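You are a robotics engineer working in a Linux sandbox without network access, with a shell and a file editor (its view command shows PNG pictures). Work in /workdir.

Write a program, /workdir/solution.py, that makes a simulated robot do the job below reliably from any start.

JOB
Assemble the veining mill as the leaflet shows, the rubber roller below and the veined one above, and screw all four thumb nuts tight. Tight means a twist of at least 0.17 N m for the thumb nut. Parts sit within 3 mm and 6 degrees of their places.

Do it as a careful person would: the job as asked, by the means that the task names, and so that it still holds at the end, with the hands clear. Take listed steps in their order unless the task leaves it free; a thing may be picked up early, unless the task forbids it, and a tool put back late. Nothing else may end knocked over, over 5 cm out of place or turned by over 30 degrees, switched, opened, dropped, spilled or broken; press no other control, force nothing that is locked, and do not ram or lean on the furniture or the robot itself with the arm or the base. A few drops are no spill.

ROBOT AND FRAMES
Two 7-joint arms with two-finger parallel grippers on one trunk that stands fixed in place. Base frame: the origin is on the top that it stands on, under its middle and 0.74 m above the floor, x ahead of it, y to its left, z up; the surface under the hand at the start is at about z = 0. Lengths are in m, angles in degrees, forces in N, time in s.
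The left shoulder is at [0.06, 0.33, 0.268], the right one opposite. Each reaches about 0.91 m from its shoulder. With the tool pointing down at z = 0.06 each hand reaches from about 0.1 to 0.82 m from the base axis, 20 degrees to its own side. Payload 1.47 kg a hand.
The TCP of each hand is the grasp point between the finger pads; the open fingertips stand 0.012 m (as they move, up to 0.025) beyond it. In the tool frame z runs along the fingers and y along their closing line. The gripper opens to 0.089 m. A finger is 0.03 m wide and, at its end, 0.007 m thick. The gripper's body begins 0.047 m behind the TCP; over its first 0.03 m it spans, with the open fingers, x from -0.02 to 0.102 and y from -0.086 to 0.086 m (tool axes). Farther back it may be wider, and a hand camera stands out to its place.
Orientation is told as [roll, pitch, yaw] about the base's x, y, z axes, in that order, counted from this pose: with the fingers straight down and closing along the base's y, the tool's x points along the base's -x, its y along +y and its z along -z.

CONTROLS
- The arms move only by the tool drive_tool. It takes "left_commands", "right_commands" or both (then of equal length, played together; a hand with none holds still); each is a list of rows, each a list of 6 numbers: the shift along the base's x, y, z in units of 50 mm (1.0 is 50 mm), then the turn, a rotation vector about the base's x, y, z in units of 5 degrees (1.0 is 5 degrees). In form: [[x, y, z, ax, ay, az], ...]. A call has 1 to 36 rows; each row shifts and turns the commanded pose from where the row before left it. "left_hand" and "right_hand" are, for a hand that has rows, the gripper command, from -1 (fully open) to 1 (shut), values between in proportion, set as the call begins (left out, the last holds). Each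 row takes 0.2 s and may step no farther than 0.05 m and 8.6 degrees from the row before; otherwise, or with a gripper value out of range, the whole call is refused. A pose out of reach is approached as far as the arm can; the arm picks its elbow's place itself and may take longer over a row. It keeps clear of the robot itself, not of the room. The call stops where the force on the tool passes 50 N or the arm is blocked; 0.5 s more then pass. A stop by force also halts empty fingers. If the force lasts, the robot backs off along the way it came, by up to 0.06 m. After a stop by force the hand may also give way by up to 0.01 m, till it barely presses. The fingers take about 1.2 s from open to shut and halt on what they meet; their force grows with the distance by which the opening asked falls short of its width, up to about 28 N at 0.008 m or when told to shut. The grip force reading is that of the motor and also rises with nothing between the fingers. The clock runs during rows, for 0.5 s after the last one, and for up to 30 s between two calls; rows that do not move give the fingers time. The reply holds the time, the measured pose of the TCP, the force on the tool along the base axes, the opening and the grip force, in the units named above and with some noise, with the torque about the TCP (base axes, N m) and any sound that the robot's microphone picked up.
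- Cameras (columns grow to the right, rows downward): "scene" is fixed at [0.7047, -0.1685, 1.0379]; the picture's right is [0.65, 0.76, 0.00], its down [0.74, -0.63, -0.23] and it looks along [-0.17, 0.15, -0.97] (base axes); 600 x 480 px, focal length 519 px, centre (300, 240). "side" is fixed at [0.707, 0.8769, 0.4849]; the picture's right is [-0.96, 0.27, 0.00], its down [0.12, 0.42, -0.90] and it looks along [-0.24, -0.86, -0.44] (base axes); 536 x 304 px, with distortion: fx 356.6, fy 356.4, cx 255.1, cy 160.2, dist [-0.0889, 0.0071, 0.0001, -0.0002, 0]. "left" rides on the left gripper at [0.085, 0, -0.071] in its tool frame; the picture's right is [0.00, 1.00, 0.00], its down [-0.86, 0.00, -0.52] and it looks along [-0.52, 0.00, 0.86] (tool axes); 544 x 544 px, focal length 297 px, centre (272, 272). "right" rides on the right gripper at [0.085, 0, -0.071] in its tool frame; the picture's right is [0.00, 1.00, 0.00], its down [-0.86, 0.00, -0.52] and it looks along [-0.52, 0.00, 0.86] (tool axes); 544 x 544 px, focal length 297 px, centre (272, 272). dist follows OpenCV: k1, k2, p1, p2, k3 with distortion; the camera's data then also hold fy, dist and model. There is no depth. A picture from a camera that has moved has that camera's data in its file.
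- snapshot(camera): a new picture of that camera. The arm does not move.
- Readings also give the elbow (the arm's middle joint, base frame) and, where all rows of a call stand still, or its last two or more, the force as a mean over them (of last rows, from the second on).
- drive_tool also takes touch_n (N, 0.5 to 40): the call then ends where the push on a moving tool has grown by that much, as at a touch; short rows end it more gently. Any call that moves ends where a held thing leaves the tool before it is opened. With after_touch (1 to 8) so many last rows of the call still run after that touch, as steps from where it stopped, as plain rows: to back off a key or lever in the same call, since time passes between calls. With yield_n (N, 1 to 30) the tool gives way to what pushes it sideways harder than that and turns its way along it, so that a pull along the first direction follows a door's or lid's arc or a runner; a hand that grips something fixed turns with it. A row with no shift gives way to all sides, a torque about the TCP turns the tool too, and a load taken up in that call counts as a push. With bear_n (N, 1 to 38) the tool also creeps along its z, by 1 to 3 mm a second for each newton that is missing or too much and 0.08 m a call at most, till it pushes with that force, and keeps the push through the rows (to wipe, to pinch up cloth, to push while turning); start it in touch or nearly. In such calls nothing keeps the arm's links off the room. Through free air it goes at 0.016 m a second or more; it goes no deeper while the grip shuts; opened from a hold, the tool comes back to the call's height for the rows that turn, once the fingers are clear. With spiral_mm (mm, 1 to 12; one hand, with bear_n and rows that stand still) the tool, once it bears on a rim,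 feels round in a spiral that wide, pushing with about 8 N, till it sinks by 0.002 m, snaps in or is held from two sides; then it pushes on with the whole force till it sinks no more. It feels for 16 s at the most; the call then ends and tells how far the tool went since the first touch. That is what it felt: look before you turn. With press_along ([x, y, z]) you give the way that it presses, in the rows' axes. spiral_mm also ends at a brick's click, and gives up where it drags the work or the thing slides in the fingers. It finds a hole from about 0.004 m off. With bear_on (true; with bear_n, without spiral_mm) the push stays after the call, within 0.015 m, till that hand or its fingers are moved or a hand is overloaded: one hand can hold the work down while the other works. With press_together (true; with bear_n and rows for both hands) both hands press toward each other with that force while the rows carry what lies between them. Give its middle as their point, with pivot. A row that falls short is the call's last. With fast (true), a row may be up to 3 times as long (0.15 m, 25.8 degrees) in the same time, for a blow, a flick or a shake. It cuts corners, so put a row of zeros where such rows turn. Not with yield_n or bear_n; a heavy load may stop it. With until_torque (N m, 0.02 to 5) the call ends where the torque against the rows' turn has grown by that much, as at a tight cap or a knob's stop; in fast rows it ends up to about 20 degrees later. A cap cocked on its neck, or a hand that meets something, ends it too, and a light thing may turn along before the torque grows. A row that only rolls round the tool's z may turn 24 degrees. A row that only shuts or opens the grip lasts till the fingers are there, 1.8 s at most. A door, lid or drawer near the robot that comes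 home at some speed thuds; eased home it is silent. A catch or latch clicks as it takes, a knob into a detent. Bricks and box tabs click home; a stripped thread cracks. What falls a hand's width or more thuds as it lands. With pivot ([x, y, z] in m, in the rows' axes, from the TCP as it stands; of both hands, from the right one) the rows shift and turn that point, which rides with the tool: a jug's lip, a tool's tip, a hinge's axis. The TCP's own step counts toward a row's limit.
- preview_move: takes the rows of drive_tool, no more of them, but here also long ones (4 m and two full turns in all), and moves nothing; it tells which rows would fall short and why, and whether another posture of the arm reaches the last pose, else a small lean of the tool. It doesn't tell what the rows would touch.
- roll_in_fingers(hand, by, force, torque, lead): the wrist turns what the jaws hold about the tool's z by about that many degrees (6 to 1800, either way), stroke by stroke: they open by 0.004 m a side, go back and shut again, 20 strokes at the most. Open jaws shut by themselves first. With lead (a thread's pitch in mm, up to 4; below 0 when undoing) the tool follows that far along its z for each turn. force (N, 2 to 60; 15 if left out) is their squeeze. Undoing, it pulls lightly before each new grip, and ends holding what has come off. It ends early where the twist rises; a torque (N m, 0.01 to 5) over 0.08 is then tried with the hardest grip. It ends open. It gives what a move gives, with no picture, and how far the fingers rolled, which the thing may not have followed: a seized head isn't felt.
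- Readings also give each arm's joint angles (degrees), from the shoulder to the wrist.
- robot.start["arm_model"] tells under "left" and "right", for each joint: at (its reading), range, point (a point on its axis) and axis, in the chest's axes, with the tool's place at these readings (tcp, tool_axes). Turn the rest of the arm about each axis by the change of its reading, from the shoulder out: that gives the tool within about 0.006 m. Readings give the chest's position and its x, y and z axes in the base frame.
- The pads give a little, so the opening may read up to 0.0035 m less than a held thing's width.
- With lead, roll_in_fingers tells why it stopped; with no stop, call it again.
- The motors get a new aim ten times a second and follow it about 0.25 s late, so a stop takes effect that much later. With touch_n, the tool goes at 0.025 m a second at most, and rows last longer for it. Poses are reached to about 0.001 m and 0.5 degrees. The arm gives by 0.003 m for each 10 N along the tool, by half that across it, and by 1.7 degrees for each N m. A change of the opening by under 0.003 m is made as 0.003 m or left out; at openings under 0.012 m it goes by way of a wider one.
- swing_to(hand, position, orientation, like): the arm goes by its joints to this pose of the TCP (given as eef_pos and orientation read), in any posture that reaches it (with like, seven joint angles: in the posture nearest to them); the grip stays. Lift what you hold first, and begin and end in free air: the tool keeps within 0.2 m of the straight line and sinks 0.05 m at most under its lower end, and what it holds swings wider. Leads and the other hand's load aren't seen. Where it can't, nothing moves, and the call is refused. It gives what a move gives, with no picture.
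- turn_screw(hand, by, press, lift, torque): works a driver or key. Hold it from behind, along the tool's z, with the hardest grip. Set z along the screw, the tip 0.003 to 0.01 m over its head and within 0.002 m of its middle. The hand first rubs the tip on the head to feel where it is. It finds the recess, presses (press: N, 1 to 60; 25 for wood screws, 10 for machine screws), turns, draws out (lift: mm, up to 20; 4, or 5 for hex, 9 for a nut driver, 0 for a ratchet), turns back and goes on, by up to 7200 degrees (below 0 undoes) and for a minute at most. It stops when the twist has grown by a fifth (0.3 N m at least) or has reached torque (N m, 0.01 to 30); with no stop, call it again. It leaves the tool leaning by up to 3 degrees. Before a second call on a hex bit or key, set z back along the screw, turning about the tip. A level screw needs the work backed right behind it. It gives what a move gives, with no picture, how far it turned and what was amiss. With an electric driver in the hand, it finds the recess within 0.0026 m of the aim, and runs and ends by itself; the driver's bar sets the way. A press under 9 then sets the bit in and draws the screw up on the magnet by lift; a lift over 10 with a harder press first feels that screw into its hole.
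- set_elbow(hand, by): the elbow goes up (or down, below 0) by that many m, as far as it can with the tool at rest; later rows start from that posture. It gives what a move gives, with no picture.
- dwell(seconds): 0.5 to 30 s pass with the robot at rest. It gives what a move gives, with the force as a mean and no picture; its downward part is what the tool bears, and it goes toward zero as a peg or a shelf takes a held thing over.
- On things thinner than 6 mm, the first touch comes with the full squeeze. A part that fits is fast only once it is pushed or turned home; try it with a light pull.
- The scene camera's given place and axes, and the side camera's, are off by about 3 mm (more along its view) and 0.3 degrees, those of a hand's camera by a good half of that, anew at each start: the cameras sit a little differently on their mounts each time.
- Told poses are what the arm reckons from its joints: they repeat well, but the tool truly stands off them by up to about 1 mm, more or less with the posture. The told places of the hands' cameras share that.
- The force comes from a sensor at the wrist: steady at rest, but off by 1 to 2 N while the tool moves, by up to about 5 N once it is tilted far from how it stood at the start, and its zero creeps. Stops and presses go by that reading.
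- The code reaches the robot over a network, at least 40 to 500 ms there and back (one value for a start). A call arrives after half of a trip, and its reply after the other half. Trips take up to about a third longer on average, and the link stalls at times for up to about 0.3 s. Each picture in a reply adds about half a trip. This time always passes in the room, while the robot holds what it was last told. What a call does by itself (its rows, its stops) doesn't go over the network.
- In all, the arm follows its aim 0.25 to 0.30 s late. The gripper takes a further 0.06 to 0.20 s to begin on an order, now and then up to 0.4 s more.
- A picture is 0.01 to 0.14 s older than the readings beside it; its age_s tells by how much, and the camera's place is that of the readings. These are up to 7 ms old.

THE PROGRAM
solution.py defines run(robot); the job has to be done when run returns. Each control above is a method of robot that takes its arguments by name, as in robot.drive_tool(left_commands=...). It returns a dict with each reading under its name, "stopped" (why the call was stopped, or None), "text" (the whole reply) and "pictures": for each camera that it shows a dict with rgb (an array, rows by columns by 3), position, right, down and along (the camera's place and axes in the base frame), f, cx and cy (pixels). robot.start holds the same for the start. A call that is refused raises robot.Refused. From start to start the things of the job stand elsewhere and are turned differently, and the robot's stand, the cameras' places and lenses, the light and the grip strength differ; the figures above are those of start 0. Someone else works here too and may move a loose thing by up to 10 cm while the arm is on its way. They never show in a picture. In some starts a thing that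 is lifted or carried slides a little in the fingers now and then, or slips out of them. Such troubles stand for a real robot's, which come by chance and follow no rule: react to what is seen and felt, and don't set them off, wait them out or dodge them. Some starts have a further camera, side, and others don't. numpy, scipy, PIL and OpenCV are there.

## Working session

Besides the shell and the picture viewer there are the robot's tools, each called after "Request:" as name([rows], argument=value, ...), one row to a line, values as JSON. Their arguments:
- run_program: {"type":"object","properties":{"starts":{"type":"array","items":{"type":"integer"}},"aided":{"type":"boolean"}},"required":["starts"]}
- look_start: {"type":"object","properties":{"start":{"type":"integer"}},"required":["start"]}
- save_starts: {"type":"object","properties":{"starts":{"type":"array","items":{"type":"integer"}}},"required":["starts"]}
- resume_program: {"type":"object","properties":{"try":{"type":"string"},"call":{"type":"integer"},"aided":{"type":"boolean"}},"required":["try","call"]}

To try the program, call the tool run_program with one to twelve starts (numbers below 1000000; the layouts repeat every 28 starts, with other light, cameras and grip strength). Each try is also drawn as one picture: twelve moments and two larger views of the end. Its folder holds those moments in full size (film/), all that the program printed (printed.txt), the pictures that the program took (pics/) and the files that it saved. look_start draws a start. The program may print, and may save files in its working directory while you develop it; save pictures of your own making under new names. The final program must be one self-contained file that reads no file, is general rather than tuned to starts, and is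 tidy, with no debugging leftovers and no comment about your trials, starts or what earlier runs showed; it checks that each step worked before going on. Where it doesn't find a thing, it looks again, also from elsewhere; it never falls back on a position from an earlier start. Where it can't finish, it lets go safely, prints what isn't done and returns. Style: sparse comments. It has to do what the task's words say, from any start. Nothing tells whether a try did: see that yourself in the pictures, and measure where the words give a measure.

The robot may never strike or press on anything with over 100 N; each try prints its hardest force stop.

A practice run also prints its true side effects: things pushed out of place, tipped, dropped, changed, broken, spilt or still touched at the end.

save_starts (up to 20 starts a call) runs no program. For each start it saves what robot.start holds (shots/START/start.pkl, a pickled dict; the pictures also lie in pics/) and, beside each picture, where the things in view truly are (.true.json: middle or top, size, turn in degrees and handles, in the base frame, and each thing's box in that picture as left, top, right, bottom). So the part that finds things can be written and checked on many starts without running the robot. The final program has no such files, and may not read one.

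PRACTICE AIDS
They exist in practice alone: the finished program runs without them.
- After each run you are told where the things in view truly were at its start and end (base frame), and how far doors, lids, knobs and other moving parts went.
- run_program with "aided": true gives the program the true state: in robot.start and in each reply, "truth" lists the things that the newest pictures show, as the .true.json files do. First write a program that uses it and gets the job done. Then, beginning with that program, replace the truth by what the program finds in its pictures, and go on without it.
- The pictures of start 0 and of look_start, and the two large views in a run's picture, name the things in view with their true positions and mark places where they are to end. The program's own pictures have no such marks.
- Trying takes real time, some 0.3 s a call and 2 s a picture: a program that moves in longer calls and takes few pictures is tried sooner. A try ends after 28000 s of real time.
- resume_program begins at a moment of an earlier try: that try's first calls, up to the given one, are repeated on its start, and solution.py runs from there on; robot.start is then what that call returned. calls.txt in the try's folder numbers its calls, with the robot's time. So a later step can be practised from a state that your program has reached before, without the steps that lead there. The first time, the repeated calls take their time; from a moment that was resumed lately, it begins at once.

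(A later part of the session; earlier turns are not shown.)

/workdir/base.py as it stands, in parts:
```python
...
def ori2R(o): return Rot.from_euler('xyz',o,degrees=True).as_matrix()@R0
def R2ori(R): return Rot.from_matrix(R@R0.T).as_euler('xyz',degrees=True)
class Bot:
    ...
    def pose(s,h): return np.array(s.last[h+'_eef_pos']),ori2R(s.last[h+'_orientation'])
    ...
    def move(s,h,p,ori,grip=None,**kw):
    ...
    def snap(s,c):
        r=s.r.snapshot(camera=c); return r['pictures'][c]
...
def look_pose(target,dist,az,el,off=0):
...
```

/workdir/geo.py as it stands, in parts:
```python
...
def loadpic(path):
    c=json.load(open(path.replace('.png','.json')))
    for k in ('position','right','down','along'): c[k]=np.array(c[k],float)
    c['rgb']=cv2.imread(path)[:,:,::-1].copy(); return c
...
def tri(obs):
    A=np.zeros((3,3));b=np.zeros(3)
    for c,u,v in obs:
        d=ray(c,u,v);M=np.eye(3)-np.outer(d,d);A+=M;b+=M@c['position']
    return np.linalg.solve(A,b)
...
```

View /workdir/runs/007_start9/film.png

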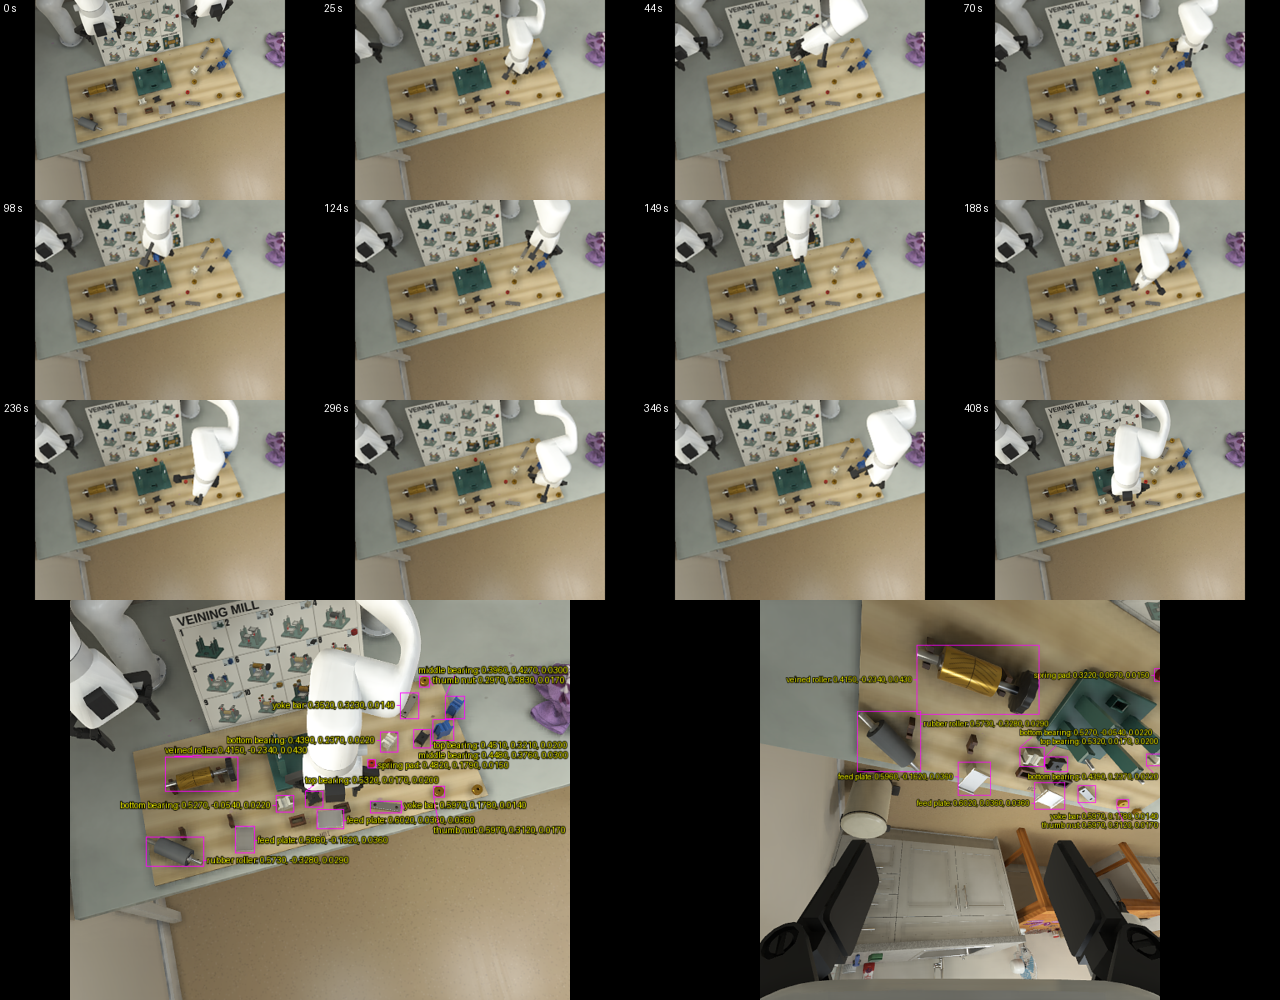

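```bash
cd /workdir; cat >> base.py <<'E'
def rotv(v): return Rot.from_rotvec(v).as_matrix()
class Kin:
    def __init__(s,m,chest):
        s.m=m; s.chest=np.array(chest); s.lim=np.array(m['range'])
    def fk(s,q):
        m=s.m;R=np.eye(3);t=np.zeros(3);P=[];A=[]
        for i in range(7):
            p=R@np.array(m['point'][i])+t;a=R@np.array(m['axis'][i]);a/=np.linalg.norm(a);P.append(p+s.chest);A.append(a)
            Ri=rotv(a*np.radians(q[i]-m['at'][i]));R=Ri@R;t=Ri@(t-p)+p
        return np.array(P),np.array(A),R@np.array(m['tcp'])+t+s.chest,R@np.array(m['tool_axes']).T
    def ik(s,p,R,j3=0):
        sh=np.array(s.m['point'][0]); sg=np.sign(s.m['axis'][0][2]); w=p-0.2*R[:,2]
        q=np.array([sg*np.degrees(np.arctan2(w[1]-sh[1],w[0]-sh[0])),10,j3,110,0,60,0.])
        P,A,p0,Ra=s.fk(q)
        q[6]=np.degrees(Rot.from_matrix(R@Ra.T).as_rotvec()@A[6])
        f=[0,1,3,4,5,6]
        for it in range(60):
            P,A,p0,Ra=s.fk(q)
            e=np.r_[p-p0,0.3*Rot.from_matrix(R@Ra.T).as_rotvec()]
            if np.linalg.norm(e)<1e-4: break
            J=np.vstack([np.cross(A,p0-P).T,0.3*A.T])[:,f]
            d=np.linalg.solve(J.T@J+1e-4*np.eye(6),J.T@e); q[f]+=np.degrees(d*min(1,0.4/np.abs(d).max()))
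        else: return None
        q=(q+180)%360-180
        return q
def swing(b,h,p,R,j3=0):
    if len(np.shape(R))==1: R=ori2R(R)
    k=Kin(b.r.start['arm_model'][h],b.r.start['chest position'])
    q=k.ik(np.array(p,float),R,j3); t=b.last['clock']
    try: b.last=b.r.swing_to(hand=h,position=list(map(float,p)),orientation=list(map(float,R2ori(R))),like=[float(x) for x in q])
    except b.r.Refused as e: print('refused',e,q); return
    print('swing',h,np.round(p,4),b.last[h+'_eef_pos'],b.last[h+'_orientation'],b.last['stopped'],q.round(1),b.last[h+'_joint angles'],round(b.last['clock']-t,1))
E
cat > exp.py <<'E'
def g(w): return float(np.clip(1-2*w/0.089,-1,1))
def run(robot):
    b=Bot(robot)
    T=robot.start['truth']
    print(T)
    swing(b,'right',[0.45,-0.2,0.35],[0,0,0]); print(b.last['text'])
    H=np.array([0.45,0.10,0.30])
    swing(b,'left',H,[0,0,90])
    if b.r.start['left_eef_pos'][1]>0.27 or b.r.start['left_eef_pos'][1]<0.25:
        p,R=look_pose(H+[0,0,0.09],0.26,90,0,15)
        swing(b,'right',p,R); b.snap('right')
        swing(b,'left',H,[0,0,180]); b.snap('right')
        swing(b,'left',H,[0,0,270]); b.snap('right')
        p,R=look_pose(H+[0,0,0.02],0.19,90,0,20)
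        swing(b,'right',p,R)
        for w in (0.089,0.066,0.044,0.024,0):
            b.last=robot.drive_tool(left_commands=[[0]*6],left_hand=g(w)); print(w,b.last['left_gripper_width'],b.last['clock']); b.snap('right'); b.snap('left')
        swing(b,'left',H,[0,0,180]); b.snap('right')
        p,R=look_pose([0.48,0.03,0.02],0.2,180,35,20)
        swing(b,'right',[0.45,-0.25,0.35],[0,0,0])
        swing(b,'left',p+[0,0,0.1],R); b.move('left',p,R); b.snap('left'); b.move('left',p+[0,0,0.15],R)
        for az in (100,140,220):
            p,R=look_pose([0.42,0.03,0.08],0.22,az,25,15)
            if az==100: swing(b,'left',[0.45,0.3,0.35],[0,0,180])
            h='left' if az==220 else 'right'
            if az==140: continue
            swing(b,h,p+[0,0,0.1],R); b.move(h,p,R); b.snap(h); b.move(h,p+[0,0,0.15],R)
            if h=='right': swing(b,'right',[0.45,-0.25,0.35],[0,0,0])
        return
    p,R=look_pose(H-[0,0,0.02],0.135,90,0,27)
    swing(b,'right',p+[0,-0.2,0],R)
    items=[('bot',0.439,0.237,-143,0.036,0.024),('mid',0.448,0.376,9,0.048,0.024),('top',0.451,0.322,-141,0.036,0.024),
       ('bar',0.598,0.178,157,0.036,0.018),('nut',0.597,0.313,0,0.040,0.024),('pad',0.322,0.067,0,0.036,0.017),('feed',0.603,0.037,-101,0.068,0.058)]
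    for n,x,y,yaw,z,w in items:
        print('==',n)
        a=(yaw+90+30)%180-30
        swing(b,'left',[x,y,0.2],[0,0,a])
        b.move('left',[x,y,z],[0,0,a],grip=g(w+0.02))
        pg,Rg=b.pose('left')
        r=b.last=robot.drive_tool(left_commands=[[0]*6],left_hand=1); print(r['left_gripper_width'],r['left_grasp_force'],r['left_ft_force'])
        b.move('left',pg+[0,0,0.2],Rg)
        swing(b,'left',H,[0,0,90])
        b.move('right',p,R); b.snap('right')
        b.move('left',H,[0,0,178]); b.snap('right')
        Rr=Rot.from_euler('x',-50,degrees=True).as_matrix()
        b.move('left',H,Rr@ori2R([0,0,178])); b.snap('right')
        b.move('left',H,Rr@ori2R([0,0,90])); b.snap('right')
        b.move('right',p+[0,-0.2,0],R)
        swing(b,'left',pg+[0,0,0.2],Rg); b.move('left',pg+[0,0,0.002],Rg)
        b.last=robot.drive_tool(left_commands=[[0]*6],left_hand=g(w+0.02))
        b.move('left',pg+[0,0,0.2],Rg)
E
cat base.py exp.py > solution.py
```

```text
(no output)
```

Request:
run_program(starts=[9,13], aided=true)

```text
start 9: the program ran to its end; ended at 253 s after 129 calls; force stops 0; side effects: none; picture: runs/008_start9/film.png
truly, at the start (base frame, m): feed plate middle [0.603, 0.037, 0.036], turned -101.0 degrees; bottom bearing middle [0.439, 0.237, 0.022], turned -143.0 degrees; middle bearing middle [0.396, 0.427, 0.03], turned 36.0 degrees; top bearing middle [0.532, 0.017, 0.02], turned -172.0 degrees; spring pad middle [0.322, 0.067, 0.015], turned -110.0 degrees; yoke bar middle [0.352, 0.323, 0.014], turned -136.0 degrees; feed plate middle [0.596, -0.162, 0.036], turned -14.0 degrees; bottom bearing middle [0.527, -0.054, 0.022], turned -174.0 degrees; middle bearing middle [0.448, 0.376, 0.03], turned 9.0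 degrees; top bearing middle [0.451, 0.322, 0.02], turned -141.0 degrees; spring pad middle [0.537, 0.171, 0.015], turned -63.0 degrees; yoke bar middle [0.598, 0.178, 0.014], turned 157.0 degrees; rubber roller middle [0.566, -0.322, 0.029], turned -129.0 degrees; veined roller middle [0.415, -0.234, 0.043], turned 90.0 degrees; thumb nut middle [0.597, 0.313, 0.017], turned -152.0 degrees; thumb nut middle [0.297, 0.383, 0.017], turned -170.0 degrees
truly, at the end (base frame, m): feed plate middle [0.603, 0.037, 0.036], turned -101.0 degrees; bottom bearing middle [0.439, 0.237, 0.022], turned -143.0 degrees; middle bearing middle [0.396, 0.427, 0.03], turned 36.0 degrees; top bearing middle [0.532, 0.017, 0.02], turned -172.0 degrees; spring pad middle [0.321, 0.067, 0.015], turned -109.0 degrees; yoke bar middle [0.352, 0.323, 0.014], turned -136.0 degrees; feed plate middle [0.596, -0.162, 0.036], turned -14.0 degrees; bottom bearing middle [0.527, -0.054, 0.022], turned -174.0 degrees; middle bearing middle [0.447, 0.375, 0.03], turned 9.0 degrees; top bearing middle [0.451, 0.322, 0.02], turned -141.0 degrees; spring pad middle [0.537, 0.171, 0.015], turned -63.0 degrees; yoke bar middle [0.597, 0.178, 0.014], turned 157.0 degrees; rubber roller middle [0.573, -0.328, 0.029], turned -129.0 degrees; veined roller middle [0.415, -0.234, 0.043], turned 90.0 degrees; thumb nut middle [0.597, 0.313, 0.017], turned -148.0 degrees; thumb nut middle [0.297, 0.383, 0.017], turned -170.0 degrees
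 -4.9, -0.6, 110.4, 0.2, 74.8, 28.4]
left [0.45 0.1  0.3 ] [0.4495, 0.1002, 0.2994] [50.1, 1.5, 178.8] None [25.2, -14.2, -13.9, 131.7, 53.3, 62.7, -16.7]
left [0.45 0.1  0.3 ] [0.4494, 0.1002, 0.2992] [0.2, 49.9, 90.4] None [30.8, -14.7, -18.9, 131.9, 51.9, 61.5, -103.6]
right [ 0.45   -0.158   0.3596] [0.45, -0.1571, 0.3594] [0.6, -85.8, 89.3] None [-3.3, -7.3, -8.2, 133.7, 78.9, 95.9, 52.7]
swing left [0.3213 0.0672 0.2361] [0.3219, 0.0678, 0.2366] [-0.2, -0.2, 90.2] None [ 4.52e+01 -1.93e+01  0.00e+00  1.35e+02 -1.00e-01  6.43e+01 -4.47e+01] [44.0, -19.4, 1.1, 135.1, 0.1, 64.3, -44.8] 3.1
left [0.3213 0.0672 0.0381] [0.3213, 0.0666, 0.0376] [0.1, 0.0, 90.2] None [43.0, 4.1, 2.1, 149.4, -0.1, 26.6, -44.6]
left [0.3213 0.0672 0.2361] [0.3207, 0.0662, 0.2358] [0.1, 0.1, 90.1] None [42.1, -19.3, 2.8, 135.1, 1.2, 64.2, -45.6]
== feed
swing left [0.603 0.037 0.2  ] [0.6034, 0.0372, 0.1996] [0.1, 0.2, -11.1] None [  28.4   30.3    0.    80.3    0.    69.4 -162.6] [26.4, 30.6, 2.6, 79.9, -1.4, 69.7, -162.0] 3.4
left [0.603 0.037 0.068] [0.6027, 0.0366, 0.0684] [0.0, -0.2, -11.1] None [25.5, 38.4, 3.6, 89.8, -3.0, 51.7, -160.9]
0.0581 27.5 [-0.5, -0.2, 0.4]
left [0.6027 0.0366 0.2684] [0.6029, 0.0369, 0.2685] [0.0, -0.2, -11.1] None [25.6, 29.4, 4.1, 70.6, -2.1, 79.9, -161.5]
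swing left [0.45 0.1  0.3 ] [0.45, 0.1005, 0.3006] [0.0, -0.2, 90.2] None [ 30.5  -5.1   0.  110.8   0.   74.3 -59.5] [31.5, -5.1, -0.9, 110.7, -0.3, 74.5, -59.1] 3.2
right [0.45   0.042  0.3596] [0.4506, 0.0413, 0.3599] [1.0, -85.8, 89.1] None [11.8, -3.9, 9.2, 130.2, 99.7, 71.2, 53.0]
left [0.45 0.1  0.3 ] [0.4502, 0.0988, 0.3004] [0.0, 0.1, 178.1] None [27.3, -5.0, 3.2, 110.6, 0.2, 74.4, 28.5]
left [0.45 0.1  0.3 ] [0.4504, 0.1009, 0.2993] [50.1, 1.4, 178.4] None [26.1, -13.8, -15.1, 131.3, 52.9, 63.2, -16.9]
left [0.45 0.1  0.3 ] [0.45, 0.0993, 0.3] [-0.1, 50.1, 90.1] None [31.8, -14.7, -19.7, 131.9, 51.9, 61.2, -103.7]
right [ 0.45   -0.158   0.3596] [0.4497, -0.1577, 0.3593] [1.1, -85.8, 89.0] None [-3.1, -7.2, -8.5, 133.7, 78.8, 96.1, 52.6]
swing left [0.6027 0.0366 0.2684] [0.6028, 0.0367, 0.2684] [0.1, 0.0, -11.0] None [ 2.840e+01  2.930e+01  0.000e+00  7.060e+01 -1.000e-01  7.990e+01
 -1.627e+02] [26.9, 29.7, 2.3, 70.1, -1.3, 80.3, -161.9] 3.0
left [0.6027 0.0366 0.0704] [0.6033, 0.037, 0.0708] [0.1, -0.4, -11.0] None [26.8, 38.0, 2.0, 89.9, -1.8, 51.7, -161.5]
left [0.6027 0.0366 0.2684] [0.603, 0.0362, 0.2689] [0.0, -0.3, -11.5] None [25.3, 29.4, 4.6, 70.5, -2.4, 79.9, -161.8]

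start 13: the program crashed; ended at 35 s after 27 calls; force stops 0; side effects: none; picture: runs/008_start13/film.png
truly, at the start (base frame, m): feed plate middle [0.611, -0.155, 0.036], turned -111.0 degrees; bottom bearing middle [0.635, 0.405, 0.022], turned -173.0 degrees; middle bearing middle [0.351, -0.125, 0.03], turned -111.0 degrees; top bearing middle [0.293, 0.311, 0.02], turned 56.0 degrees; spring pad middle [0.31, 0.146, 0.015], turned -17.0 degrees; yoke bar middle [0.534, 0.318, 0.014], turned 119.0 degrees; feed plate middle [0.446, 0.155, 0.036], turned 12.0 degrees; bottom bearing middle [0.462, 0.34, 0.022], turned -110.0 degrees; middle bearing middle [0.408, 0.278, 0.03], turned -65.0 degrees; top bearing middle [0.538, 0.093, 0.02], turned -64.0 degrees; spring pad middle [0.542, 0.171, 0.015], turned -61.0 degrees; yoke bar middle [0.311, 0.387, 0.014], turned -96.0 degrees; rubber roller middle [0.496, -0.32, 0.029], turned 96.0 degrees; veined roller middle [0.362, -0.281, 0.033], turned -158.0 degrees; thumb nut middle [0.48, 0.424, 0.017], turned -90.0 degrees; thumb nut middle [0.622, 0.264, 0.017], turned -74.0 degrees
truly, at the end (base frame, m): feed plate middle [0.611, -0.155, 0.036], turned -111.0 degrees; bottom bearing middle [0.635, 0.405, 0.022], turned -173.0 degrees; middle bearing middle [0.351, -0.125, 0.03], turned -111.0 degrees; top bearing middle [0.293, 0.311, 0.02], turned 56.0 degrees; spring pad middle [0.31, 0.146, 0.015], turned -17.0 degrees; yoke bar middle [0.534, 0.318, 0.014], turned 119.0 degrees; feed plate middle [0.446, 0.155, 0.036], turned 12.0 degrees; bottom bearing middle [0.462, 0.34, 0.022], turned -110.0 degrees; middle bearing middle [0.408, 0.278, 0.03], turned -65.0 degrees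; top bearing middle [0.538, 0.093, 0.02], turned -64.0 degrees; spring pad middle [0.542, 0.171, 0.015], turned -61.0 degrees; yoke bar middle [0.311, 0.387, 0.014], turned -96.0 degrees; rubber roller middle [0.496, -0.32, 0.029], turned 96.0 degrees; veined roller middle [0.362, -0.281, 0.033], turned -158.0 degrees; thumb nut middle [0.48, 0.424, 0.017], turned -90.0 degrees; thumb nut middle [0.622, 0.264, 0.017], turned -74.0 degrees
t_elbow: [0.0027, 0.408, 0.55]
right_eef_pos: [0.4503, -0.2001, 0.3506]
right_orientation: [0.0, 0.2, 0.0]
right_ft_force: [0.0, -0.2, 0.2]
right_wrist_torque: [0.02, 0.01, 0.0]
right_gripper_width: 0.0888
right_grasp_force: 0.0
right_joint angles: [18.2, -12.7, 0.2, 110.2, 0.1, 82.8, -161.6]
right_elbow: [0.047, -0.3339, 0.5647]
chest position: [-0.0, 0.0001, 0.2682]
chest axes: [[1.0, 0.0, 0.0], [0.0, 1.0, 0.0], [0.0, 0.0, 1.0]]
swing left [0.45 0.1  0.3 ] [0.4501, 0.0997, 0.3004] [-0.2, 0.0, 90.2] None [ 30.5  -5.1   0.  110.8   0.   74.3 -59.5] [35.7, -5.2, -4.9, 110.9, -0.6, 74.2, -58.8] 2.8
swing right [ 0.45   -0.0681  0.4518] [0.4499, -0.0682, 0.4522] [0.0, -73.7, 89.8] None [  5.4 -16.4   0.  123.2  75.9  80.3  75.2] [6.1, -16.6, -0.5, 123.3, 75.7, 79.9, 75.4] 5.7
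swing left [0.45 0.1  0.3 ] [0.4499, 0.0997, 0.2999] [-0.2, 0.0, -179.9] None [ 30.5  -5.1   0.  110.8   0.   74.3  30.5] [31.0, -5.1, -0.4, 110.7, -0.2, 74.4, 30.8] 2.9
swing left [0.45 0.1  0.3 ] [0.4499, 0.0997, 0.3] [-0.1, 0.1, -90.0] None [ 30.5  -5.1   0.  110.8   0.   74.3 120.5] [26.5, -5.1, 3.9, 110.7, 0.4, 74.5, 120.2] 3.0
swing right [ 0.45   -0.0038  0.3896] [0.4503, -0.0045, 0.3892] [-0.1, -78.9, 90.1] None [ 15.7 -10.8   0.  129.3  87.3  71.   63.5] [15.6, -10.8, -0.1, 129.3, 87.4, 71.2, 63.4] 1.4
0.089 0.0888 18.4
0.066 0.066 20.3
0.044 0.0439 22.1
0.024 0.0241 24.0
0 0.0 26.1
swing left [0.45 0.1  0.3 ] [0.4496, 0.0999, 0.2997] [0.1, -0.1, -180.0] None [ 30.5  -5.1   0.  110.8   0.   74.3  30.5] [28.7, -5.1, 1.7, 110.8, 0.3, 74.4, 30.4] 3.2
swing right [ 0.45 -0.25  0.35] [0.4503, -0.2503, 0.3499] [0.1, 0.0, 0.2] None [  11.6  -15.5    0.   113.     0.    82.5 -168.4] [14.8, -15.4, -2.8, 112.9, -0.7, 82.6, -168.1] 5.7
Traceback (most recent call last):
  File "solution.py", line 86, in run
    swing(b,'left',p+[0,0,0.1],R); b.move('left',p,R); b.snap('left'); b.move('left',p+[0,0,0.15],R)
    ~~~~~^^^^^^^^^^^^^^^^^^^^^^^^
  File "solution.py", line 63, in swing
    try: b.last=b.r.swing_to(hand=h,position=list(map(float,p)),orientation=list(map(float,R2ori(R))),like=[float(x) for x in q])
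                                                                                                                              ^
TypeError: 'NoneType' object is not iterable
```

```bash
cd /workdir; ls -la --time-style=full-iso runs/ runs/*_start13 | tail -20
```

```text
total 32
drwxr-xr-x 8 agent agent 4096 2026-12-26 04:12:26.253273236 +0000 .
drwxr-xr-x 7 agent agent 4096 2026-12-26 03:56:09.980874638 +0000 ..
drwxr-xr-x 3 agent agent 4096 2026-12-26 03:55:58.445237133 +0000 003_start9
drwxr-xr-x 4 agent agent 4096 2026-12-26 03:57:02.673239480 +0000 004_start9
drwxr-xr-x 4 agent agent 4096 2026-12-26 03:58:33.181242788 +0000 005_start9
drwxr-xr-x 4 agent agent 4096 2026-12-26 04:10:46.177269578 +0000 007_start9
drwxr-xr-x 4 agent agent 4096 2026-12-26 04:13:04.349274629 +0000 008_start13
drwxr-xr-x 4 agent agent 4096 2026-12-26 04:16:52.297282960 +0000 008_start9

runs/008_start13:
total 1064
drwxr-xr-x 4 agent agent    4096 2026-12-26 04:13:04.349274629 +0000 .
drwxr-xr-x 8 agent agent    4096 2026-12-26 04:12:26.253273236 +0000 ..
-rw-r--r-- 1 agent agent     512 1970-01-01 00:00:00.000000000 +0000 calls.txt
drwxr-xr-x 2 agent agent    4096 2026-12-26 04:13:04.333274628 +0000 film
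-rw-r--r-- 1 agent agent 1052141 1970-01-01 00:00:00.000000000 +0000 film.png
drwxr-xr-x 2 agent agent    4096 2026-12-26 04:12:55.413188850 +0000 pics
-rw-r--r-- 1 agent agent    5250 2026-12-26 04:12:58.897274429 +0000 printed.txt
-rw-r--r-- 1 agent agent    6239 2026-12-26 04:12:26.258196448 +0000 solution.py
```

```bash
cd /workdir; ls -la --time-style=full-iso runs/008_start9/solution.py; python3 -c "
import cv2,glob,numpy as np
fs=sorted(glob.glob('runs/008_start13/pics/*right.png'))[1:]
print(fs)
ims=[cv2.resize(cv2.imread(f)[:380,82:462][::-1,::-1],(600,600),interpolation=cv2.INTER_CUBIC) for f in fs]
cv2.imwrite('v/a.png',np.vstack([np.hstack(ims[i:i+3]) for i in (0,3,6)]))
fs=sorted(glob.glob('runs/008_start9/pics/*right.png'))[1:]
ims=[cv2.resize(cv2.imread(f)[20:240,162:382][::-1,::-1],(330,330),interpolation=cv2.INTER_CUBIC) for f in fs]
cv2.imwrite('v/b.png',np.hstack([np.vstack(ims[i:i+4]) for i in range(0,28,4)]))
"
```

```text
-rw-r--r-- 1 agent agent 6239 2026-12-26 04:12:25.674013763 +0000 runs/008_start9/solution.py
['runs/008_start13/pics/005_right.png', 'runs/008_start13/pics/007_right.png', 'runs/008_start13/pics/010_right.png', 'runs/008_start13/pics/013_right.png', 'runs/008_start13/pics/016_right.png', 'runs/008_start13/pics/020_right.png', 'runs/008_start13/pics/023_right.png', 'runs/008_start13/pics/026_right.png', 'runs/008_start13/pics/030_right.png']
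```

View /workdir/v/a.png

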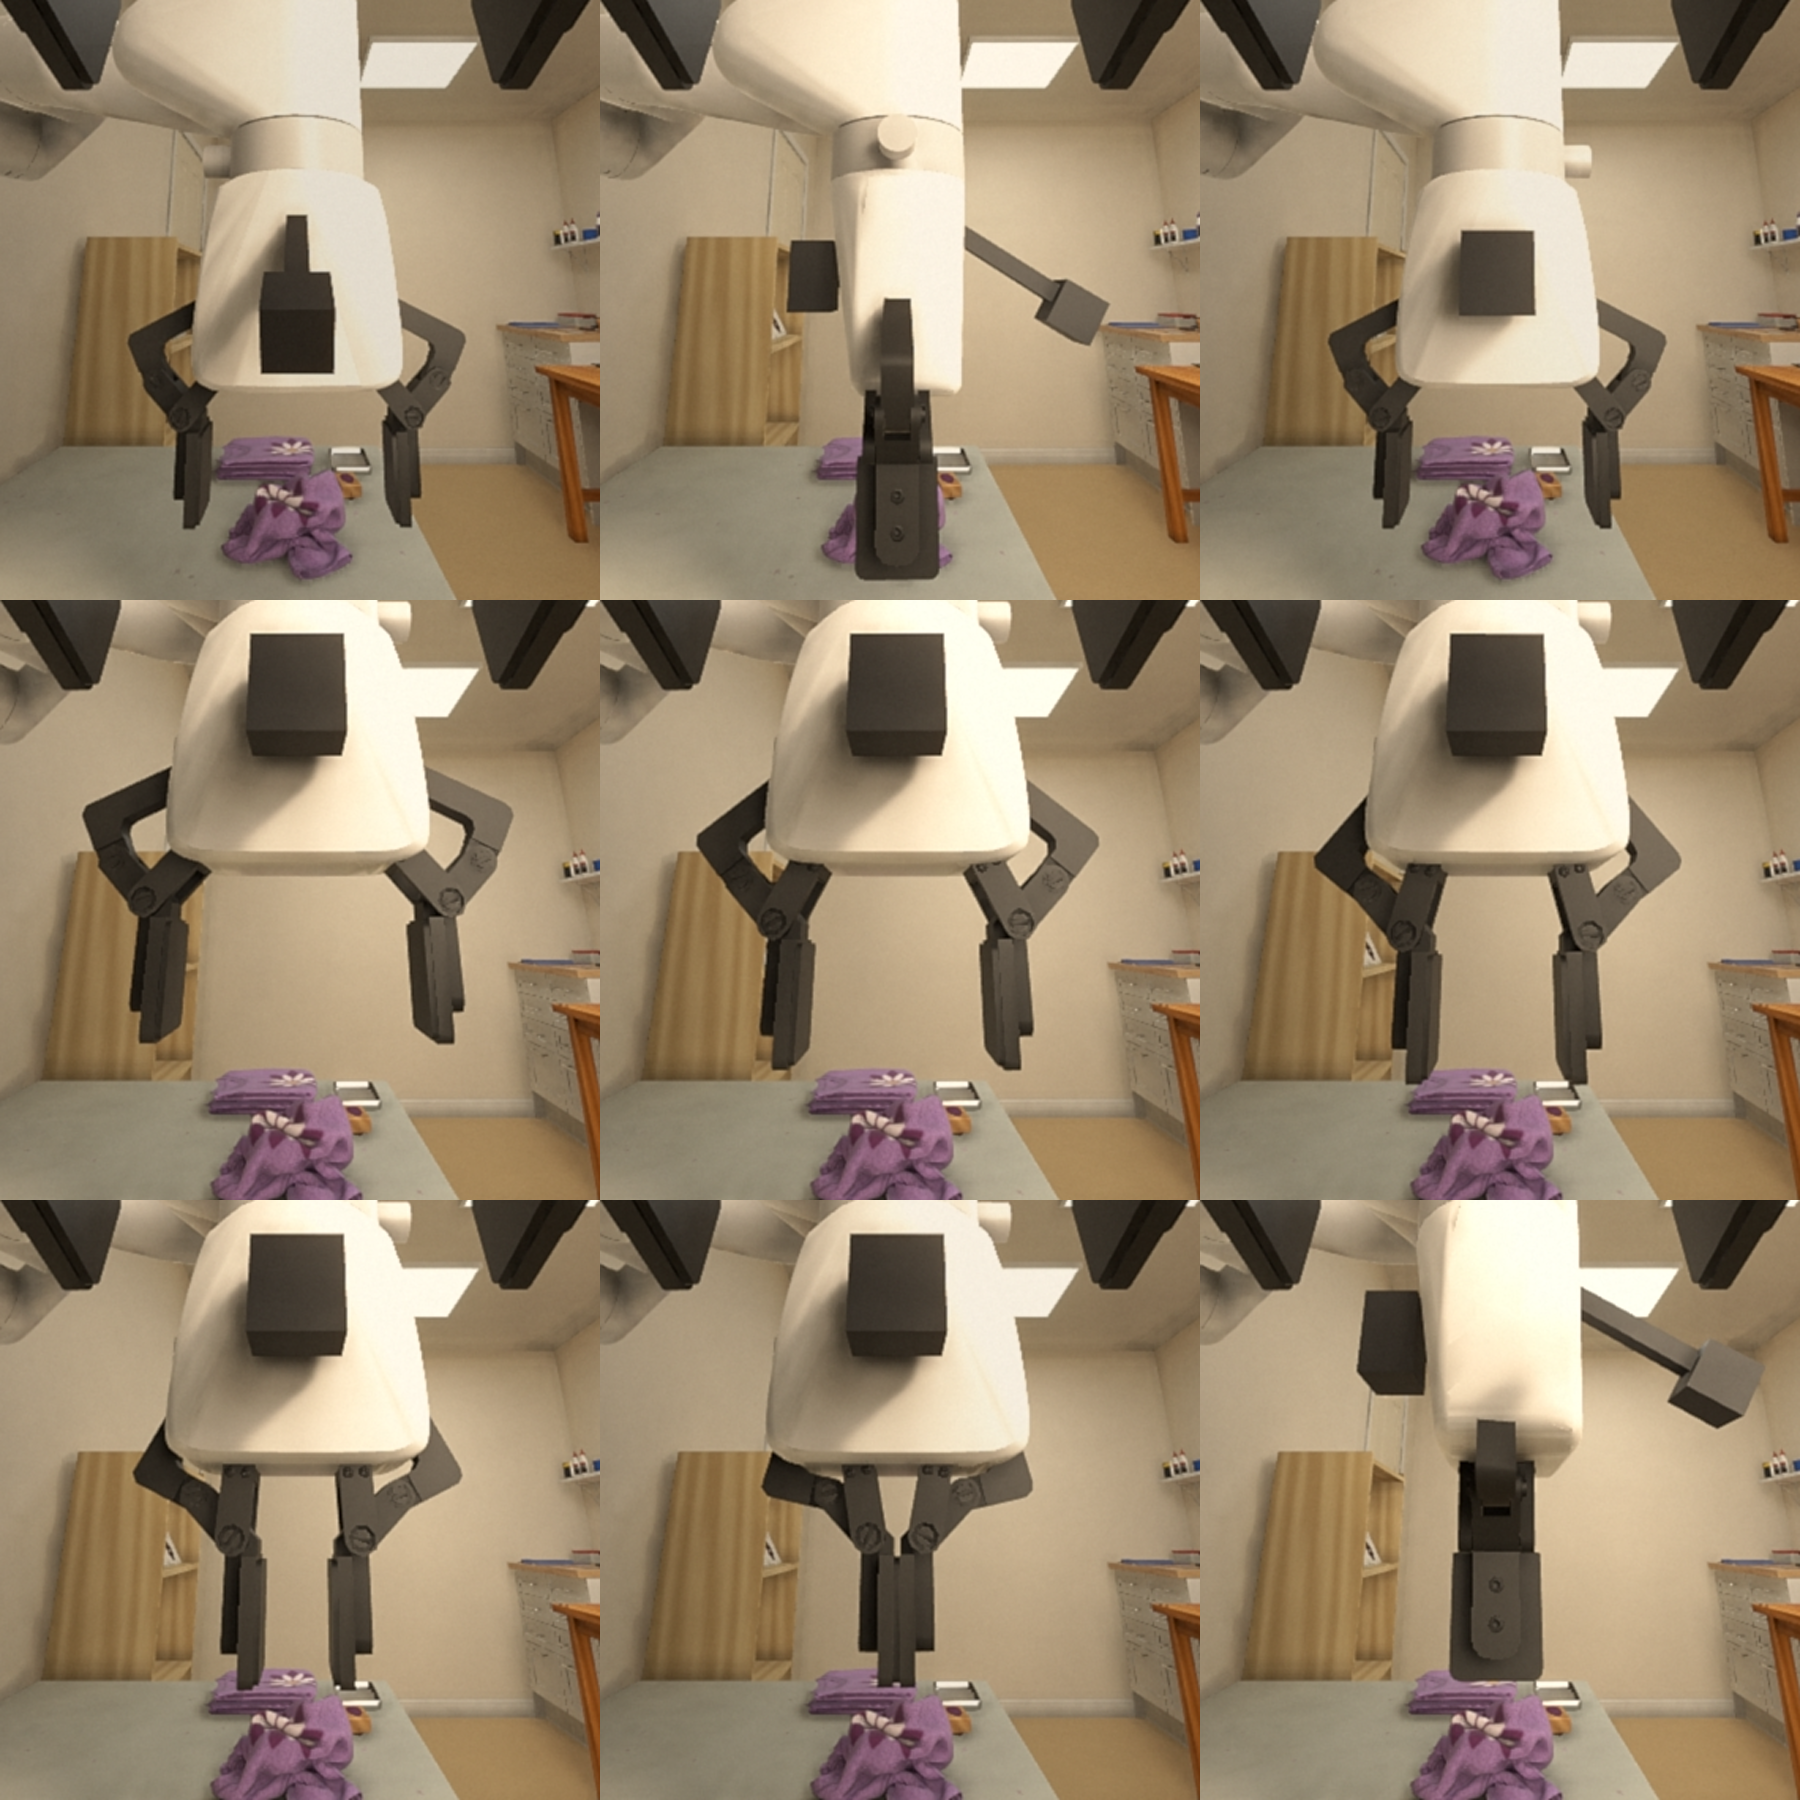

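View /workdir/v/b.png

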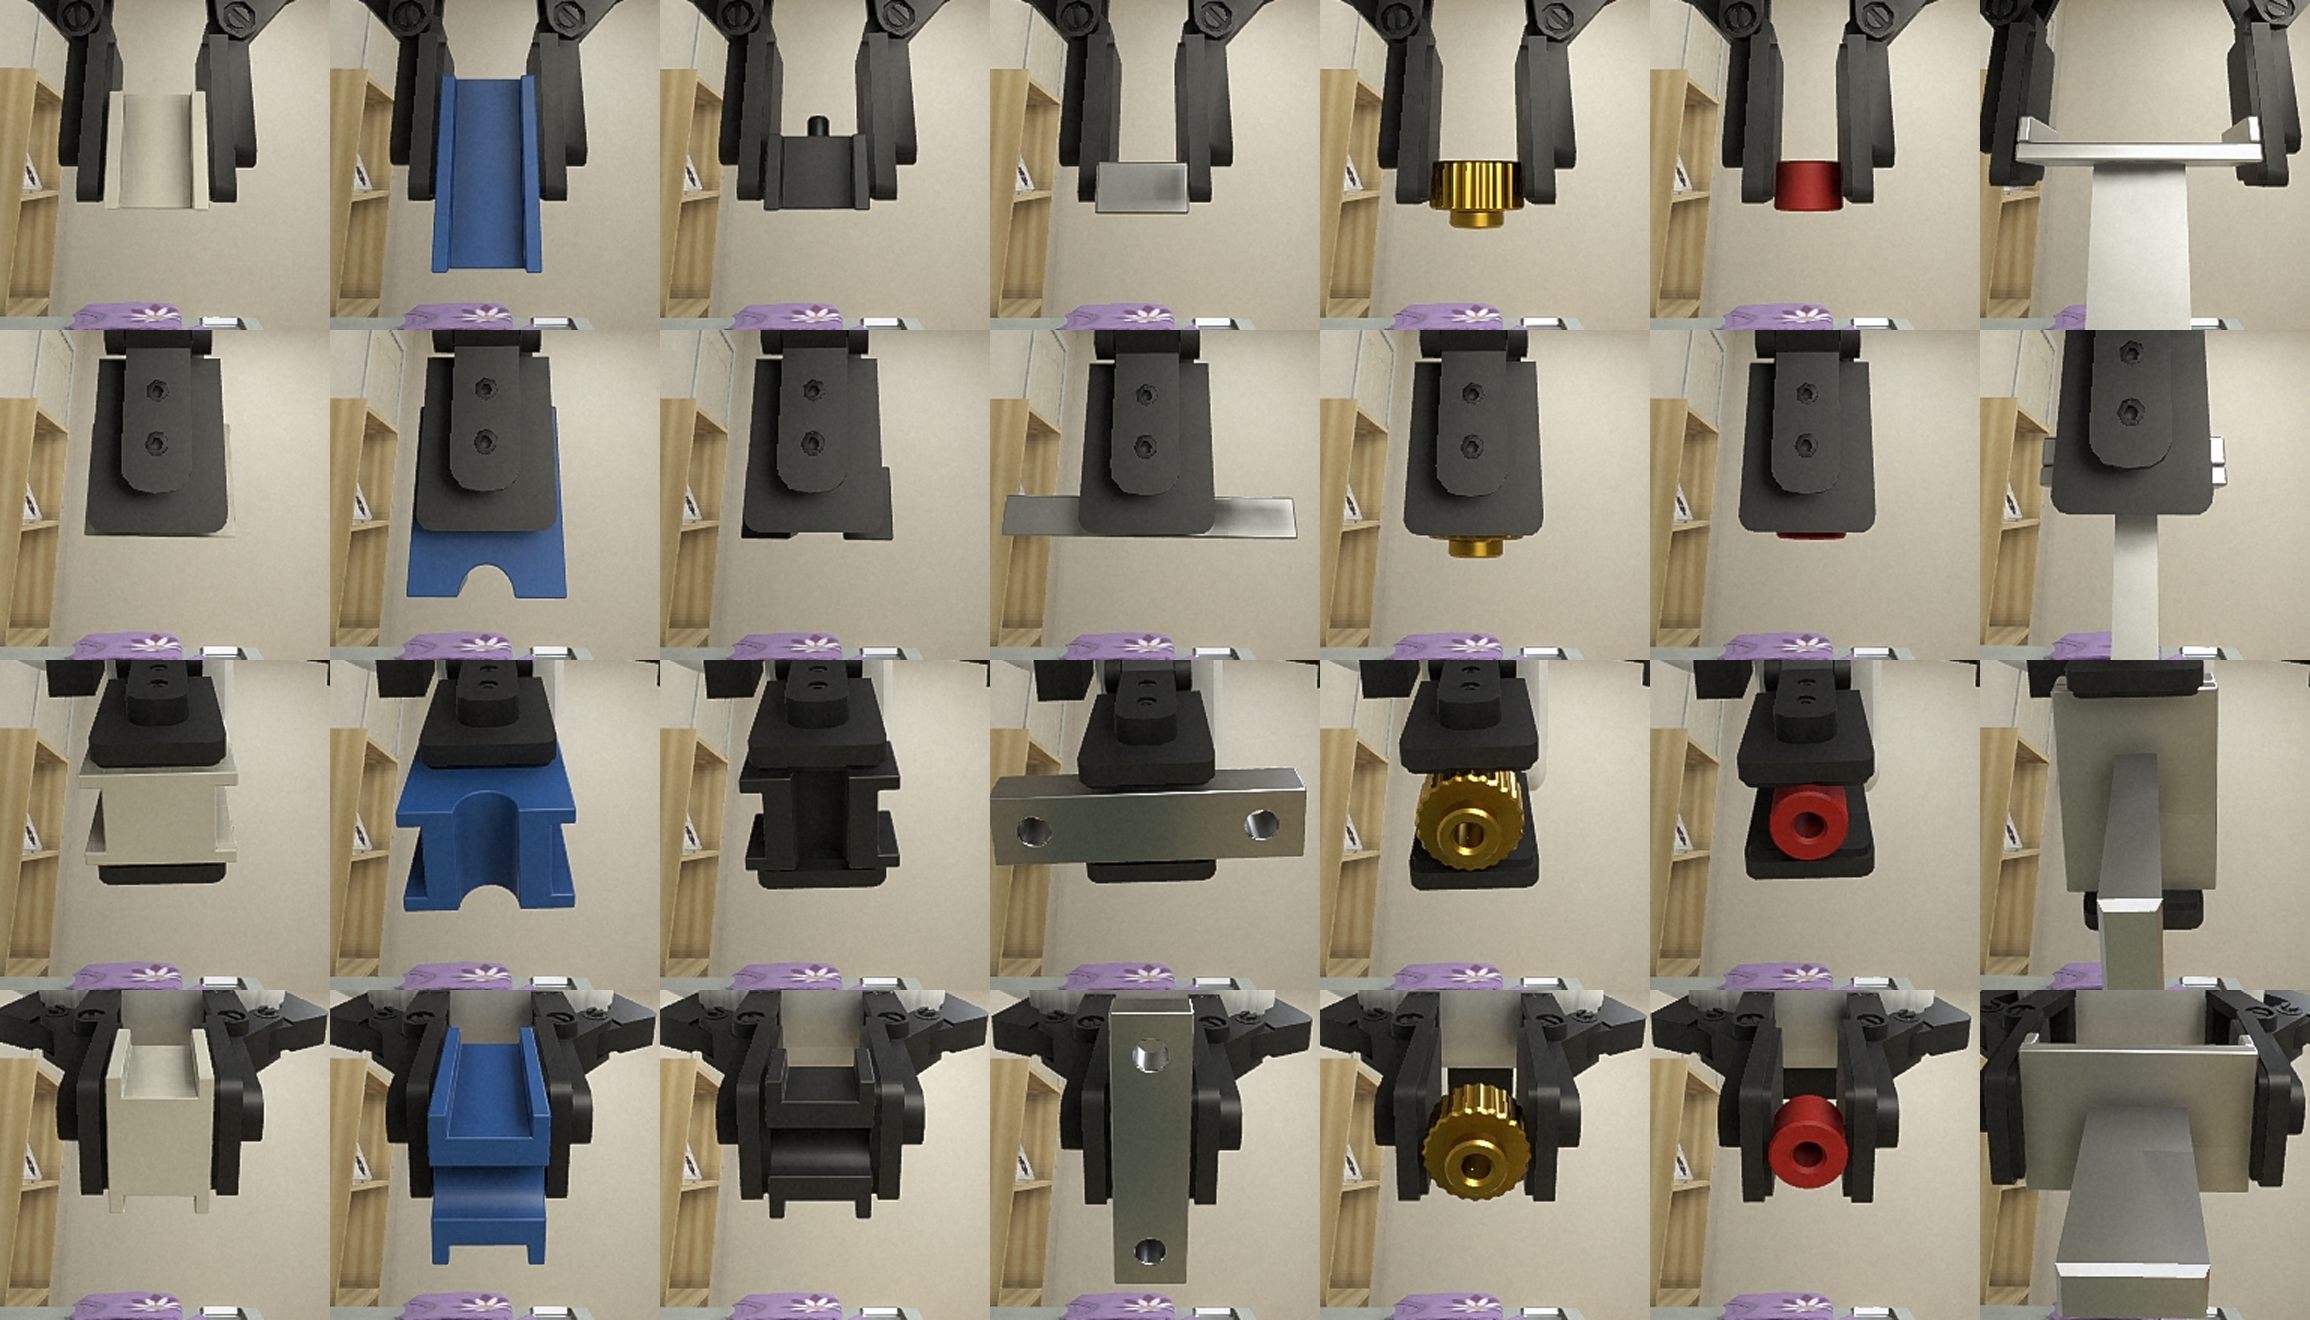

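```bash
cd /workdir; python3 -c "
from geo import *
np.set_printoptions(precision=4,suppress=True)
D='runs/005_start9/pics/'
c=[loadpic(D+n+'_left.png') for n in ('047','049','052','054','057','059')]
def px(i,u,v): return (c[i],102+(u-600*(i%3))*340/600,20+(v-600*(i//3))*340/600)
print('corner +x+y',tri([px(0,132,153),px(1,710,285),px(2,1397,358),px(3,193,1015)]))
print('corner +x-y',tri([px(0,508,142),px(2,1322,3),px(3,153,648)]))
print('corner -x-y',tri([px(1,1143,230),px(2,1712,3),px(3,471,645),px(5,1290,716)]))
print('corner -x+y',tri([px(2,1618,358),px(3,427,1015),px(5,1668,716)]))
print('stud +x+y',tri([px(0,131,308),px(1,763,471),px(3,241,1100),px(5,1628,1045)]))
print('stud +x-y',tri([px(0,541,300),px(1,1032,246),px(3,215,712),px(5,1323,1045)]))
print('stud -x+y',tri([px(0,157,463),px(1,868,529),px(3,388,1100),px(5,1655,924)]))
print('stud -x-y',tri([px(0,508,457),px(1,1135,367),px(3,424,708),px(5,1288,922)]))
print('post',tri([px(2,1388,221),px(3,196,680)]),tri([px(2,1471,221),px(3,270,680)]))
print('sock',tri([px(0,286,182),px(3,197,901)]),tri([px(0,357,224),px(3,235,833)]))
"

```

```text
corner +x+y [0.4915 0.1045 0.0202]
corner +x-y [ 0.4918 -0.0646  0.0186]
corner -x-y [ 0.3597 -0.0655  0.0184]
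corner -x+y [0.3586 0.1049 0.0185]
stud +x+y [0.4512 0.0791 0.1386]
stud +x-y [ 0.4514 -0.0386  0.1394]
stud -x+y [0.3991 0.0794 0.1384]
stud -x-y [ 0.3995 -0.0388  0.1397]
post [ 0.4589 -0.0465  0.1178] [ 0.4382 -0.0464  0.1174]
sock [0.4793 0.0348 0.0399] [0.4607 0.0043 0.0349]
```

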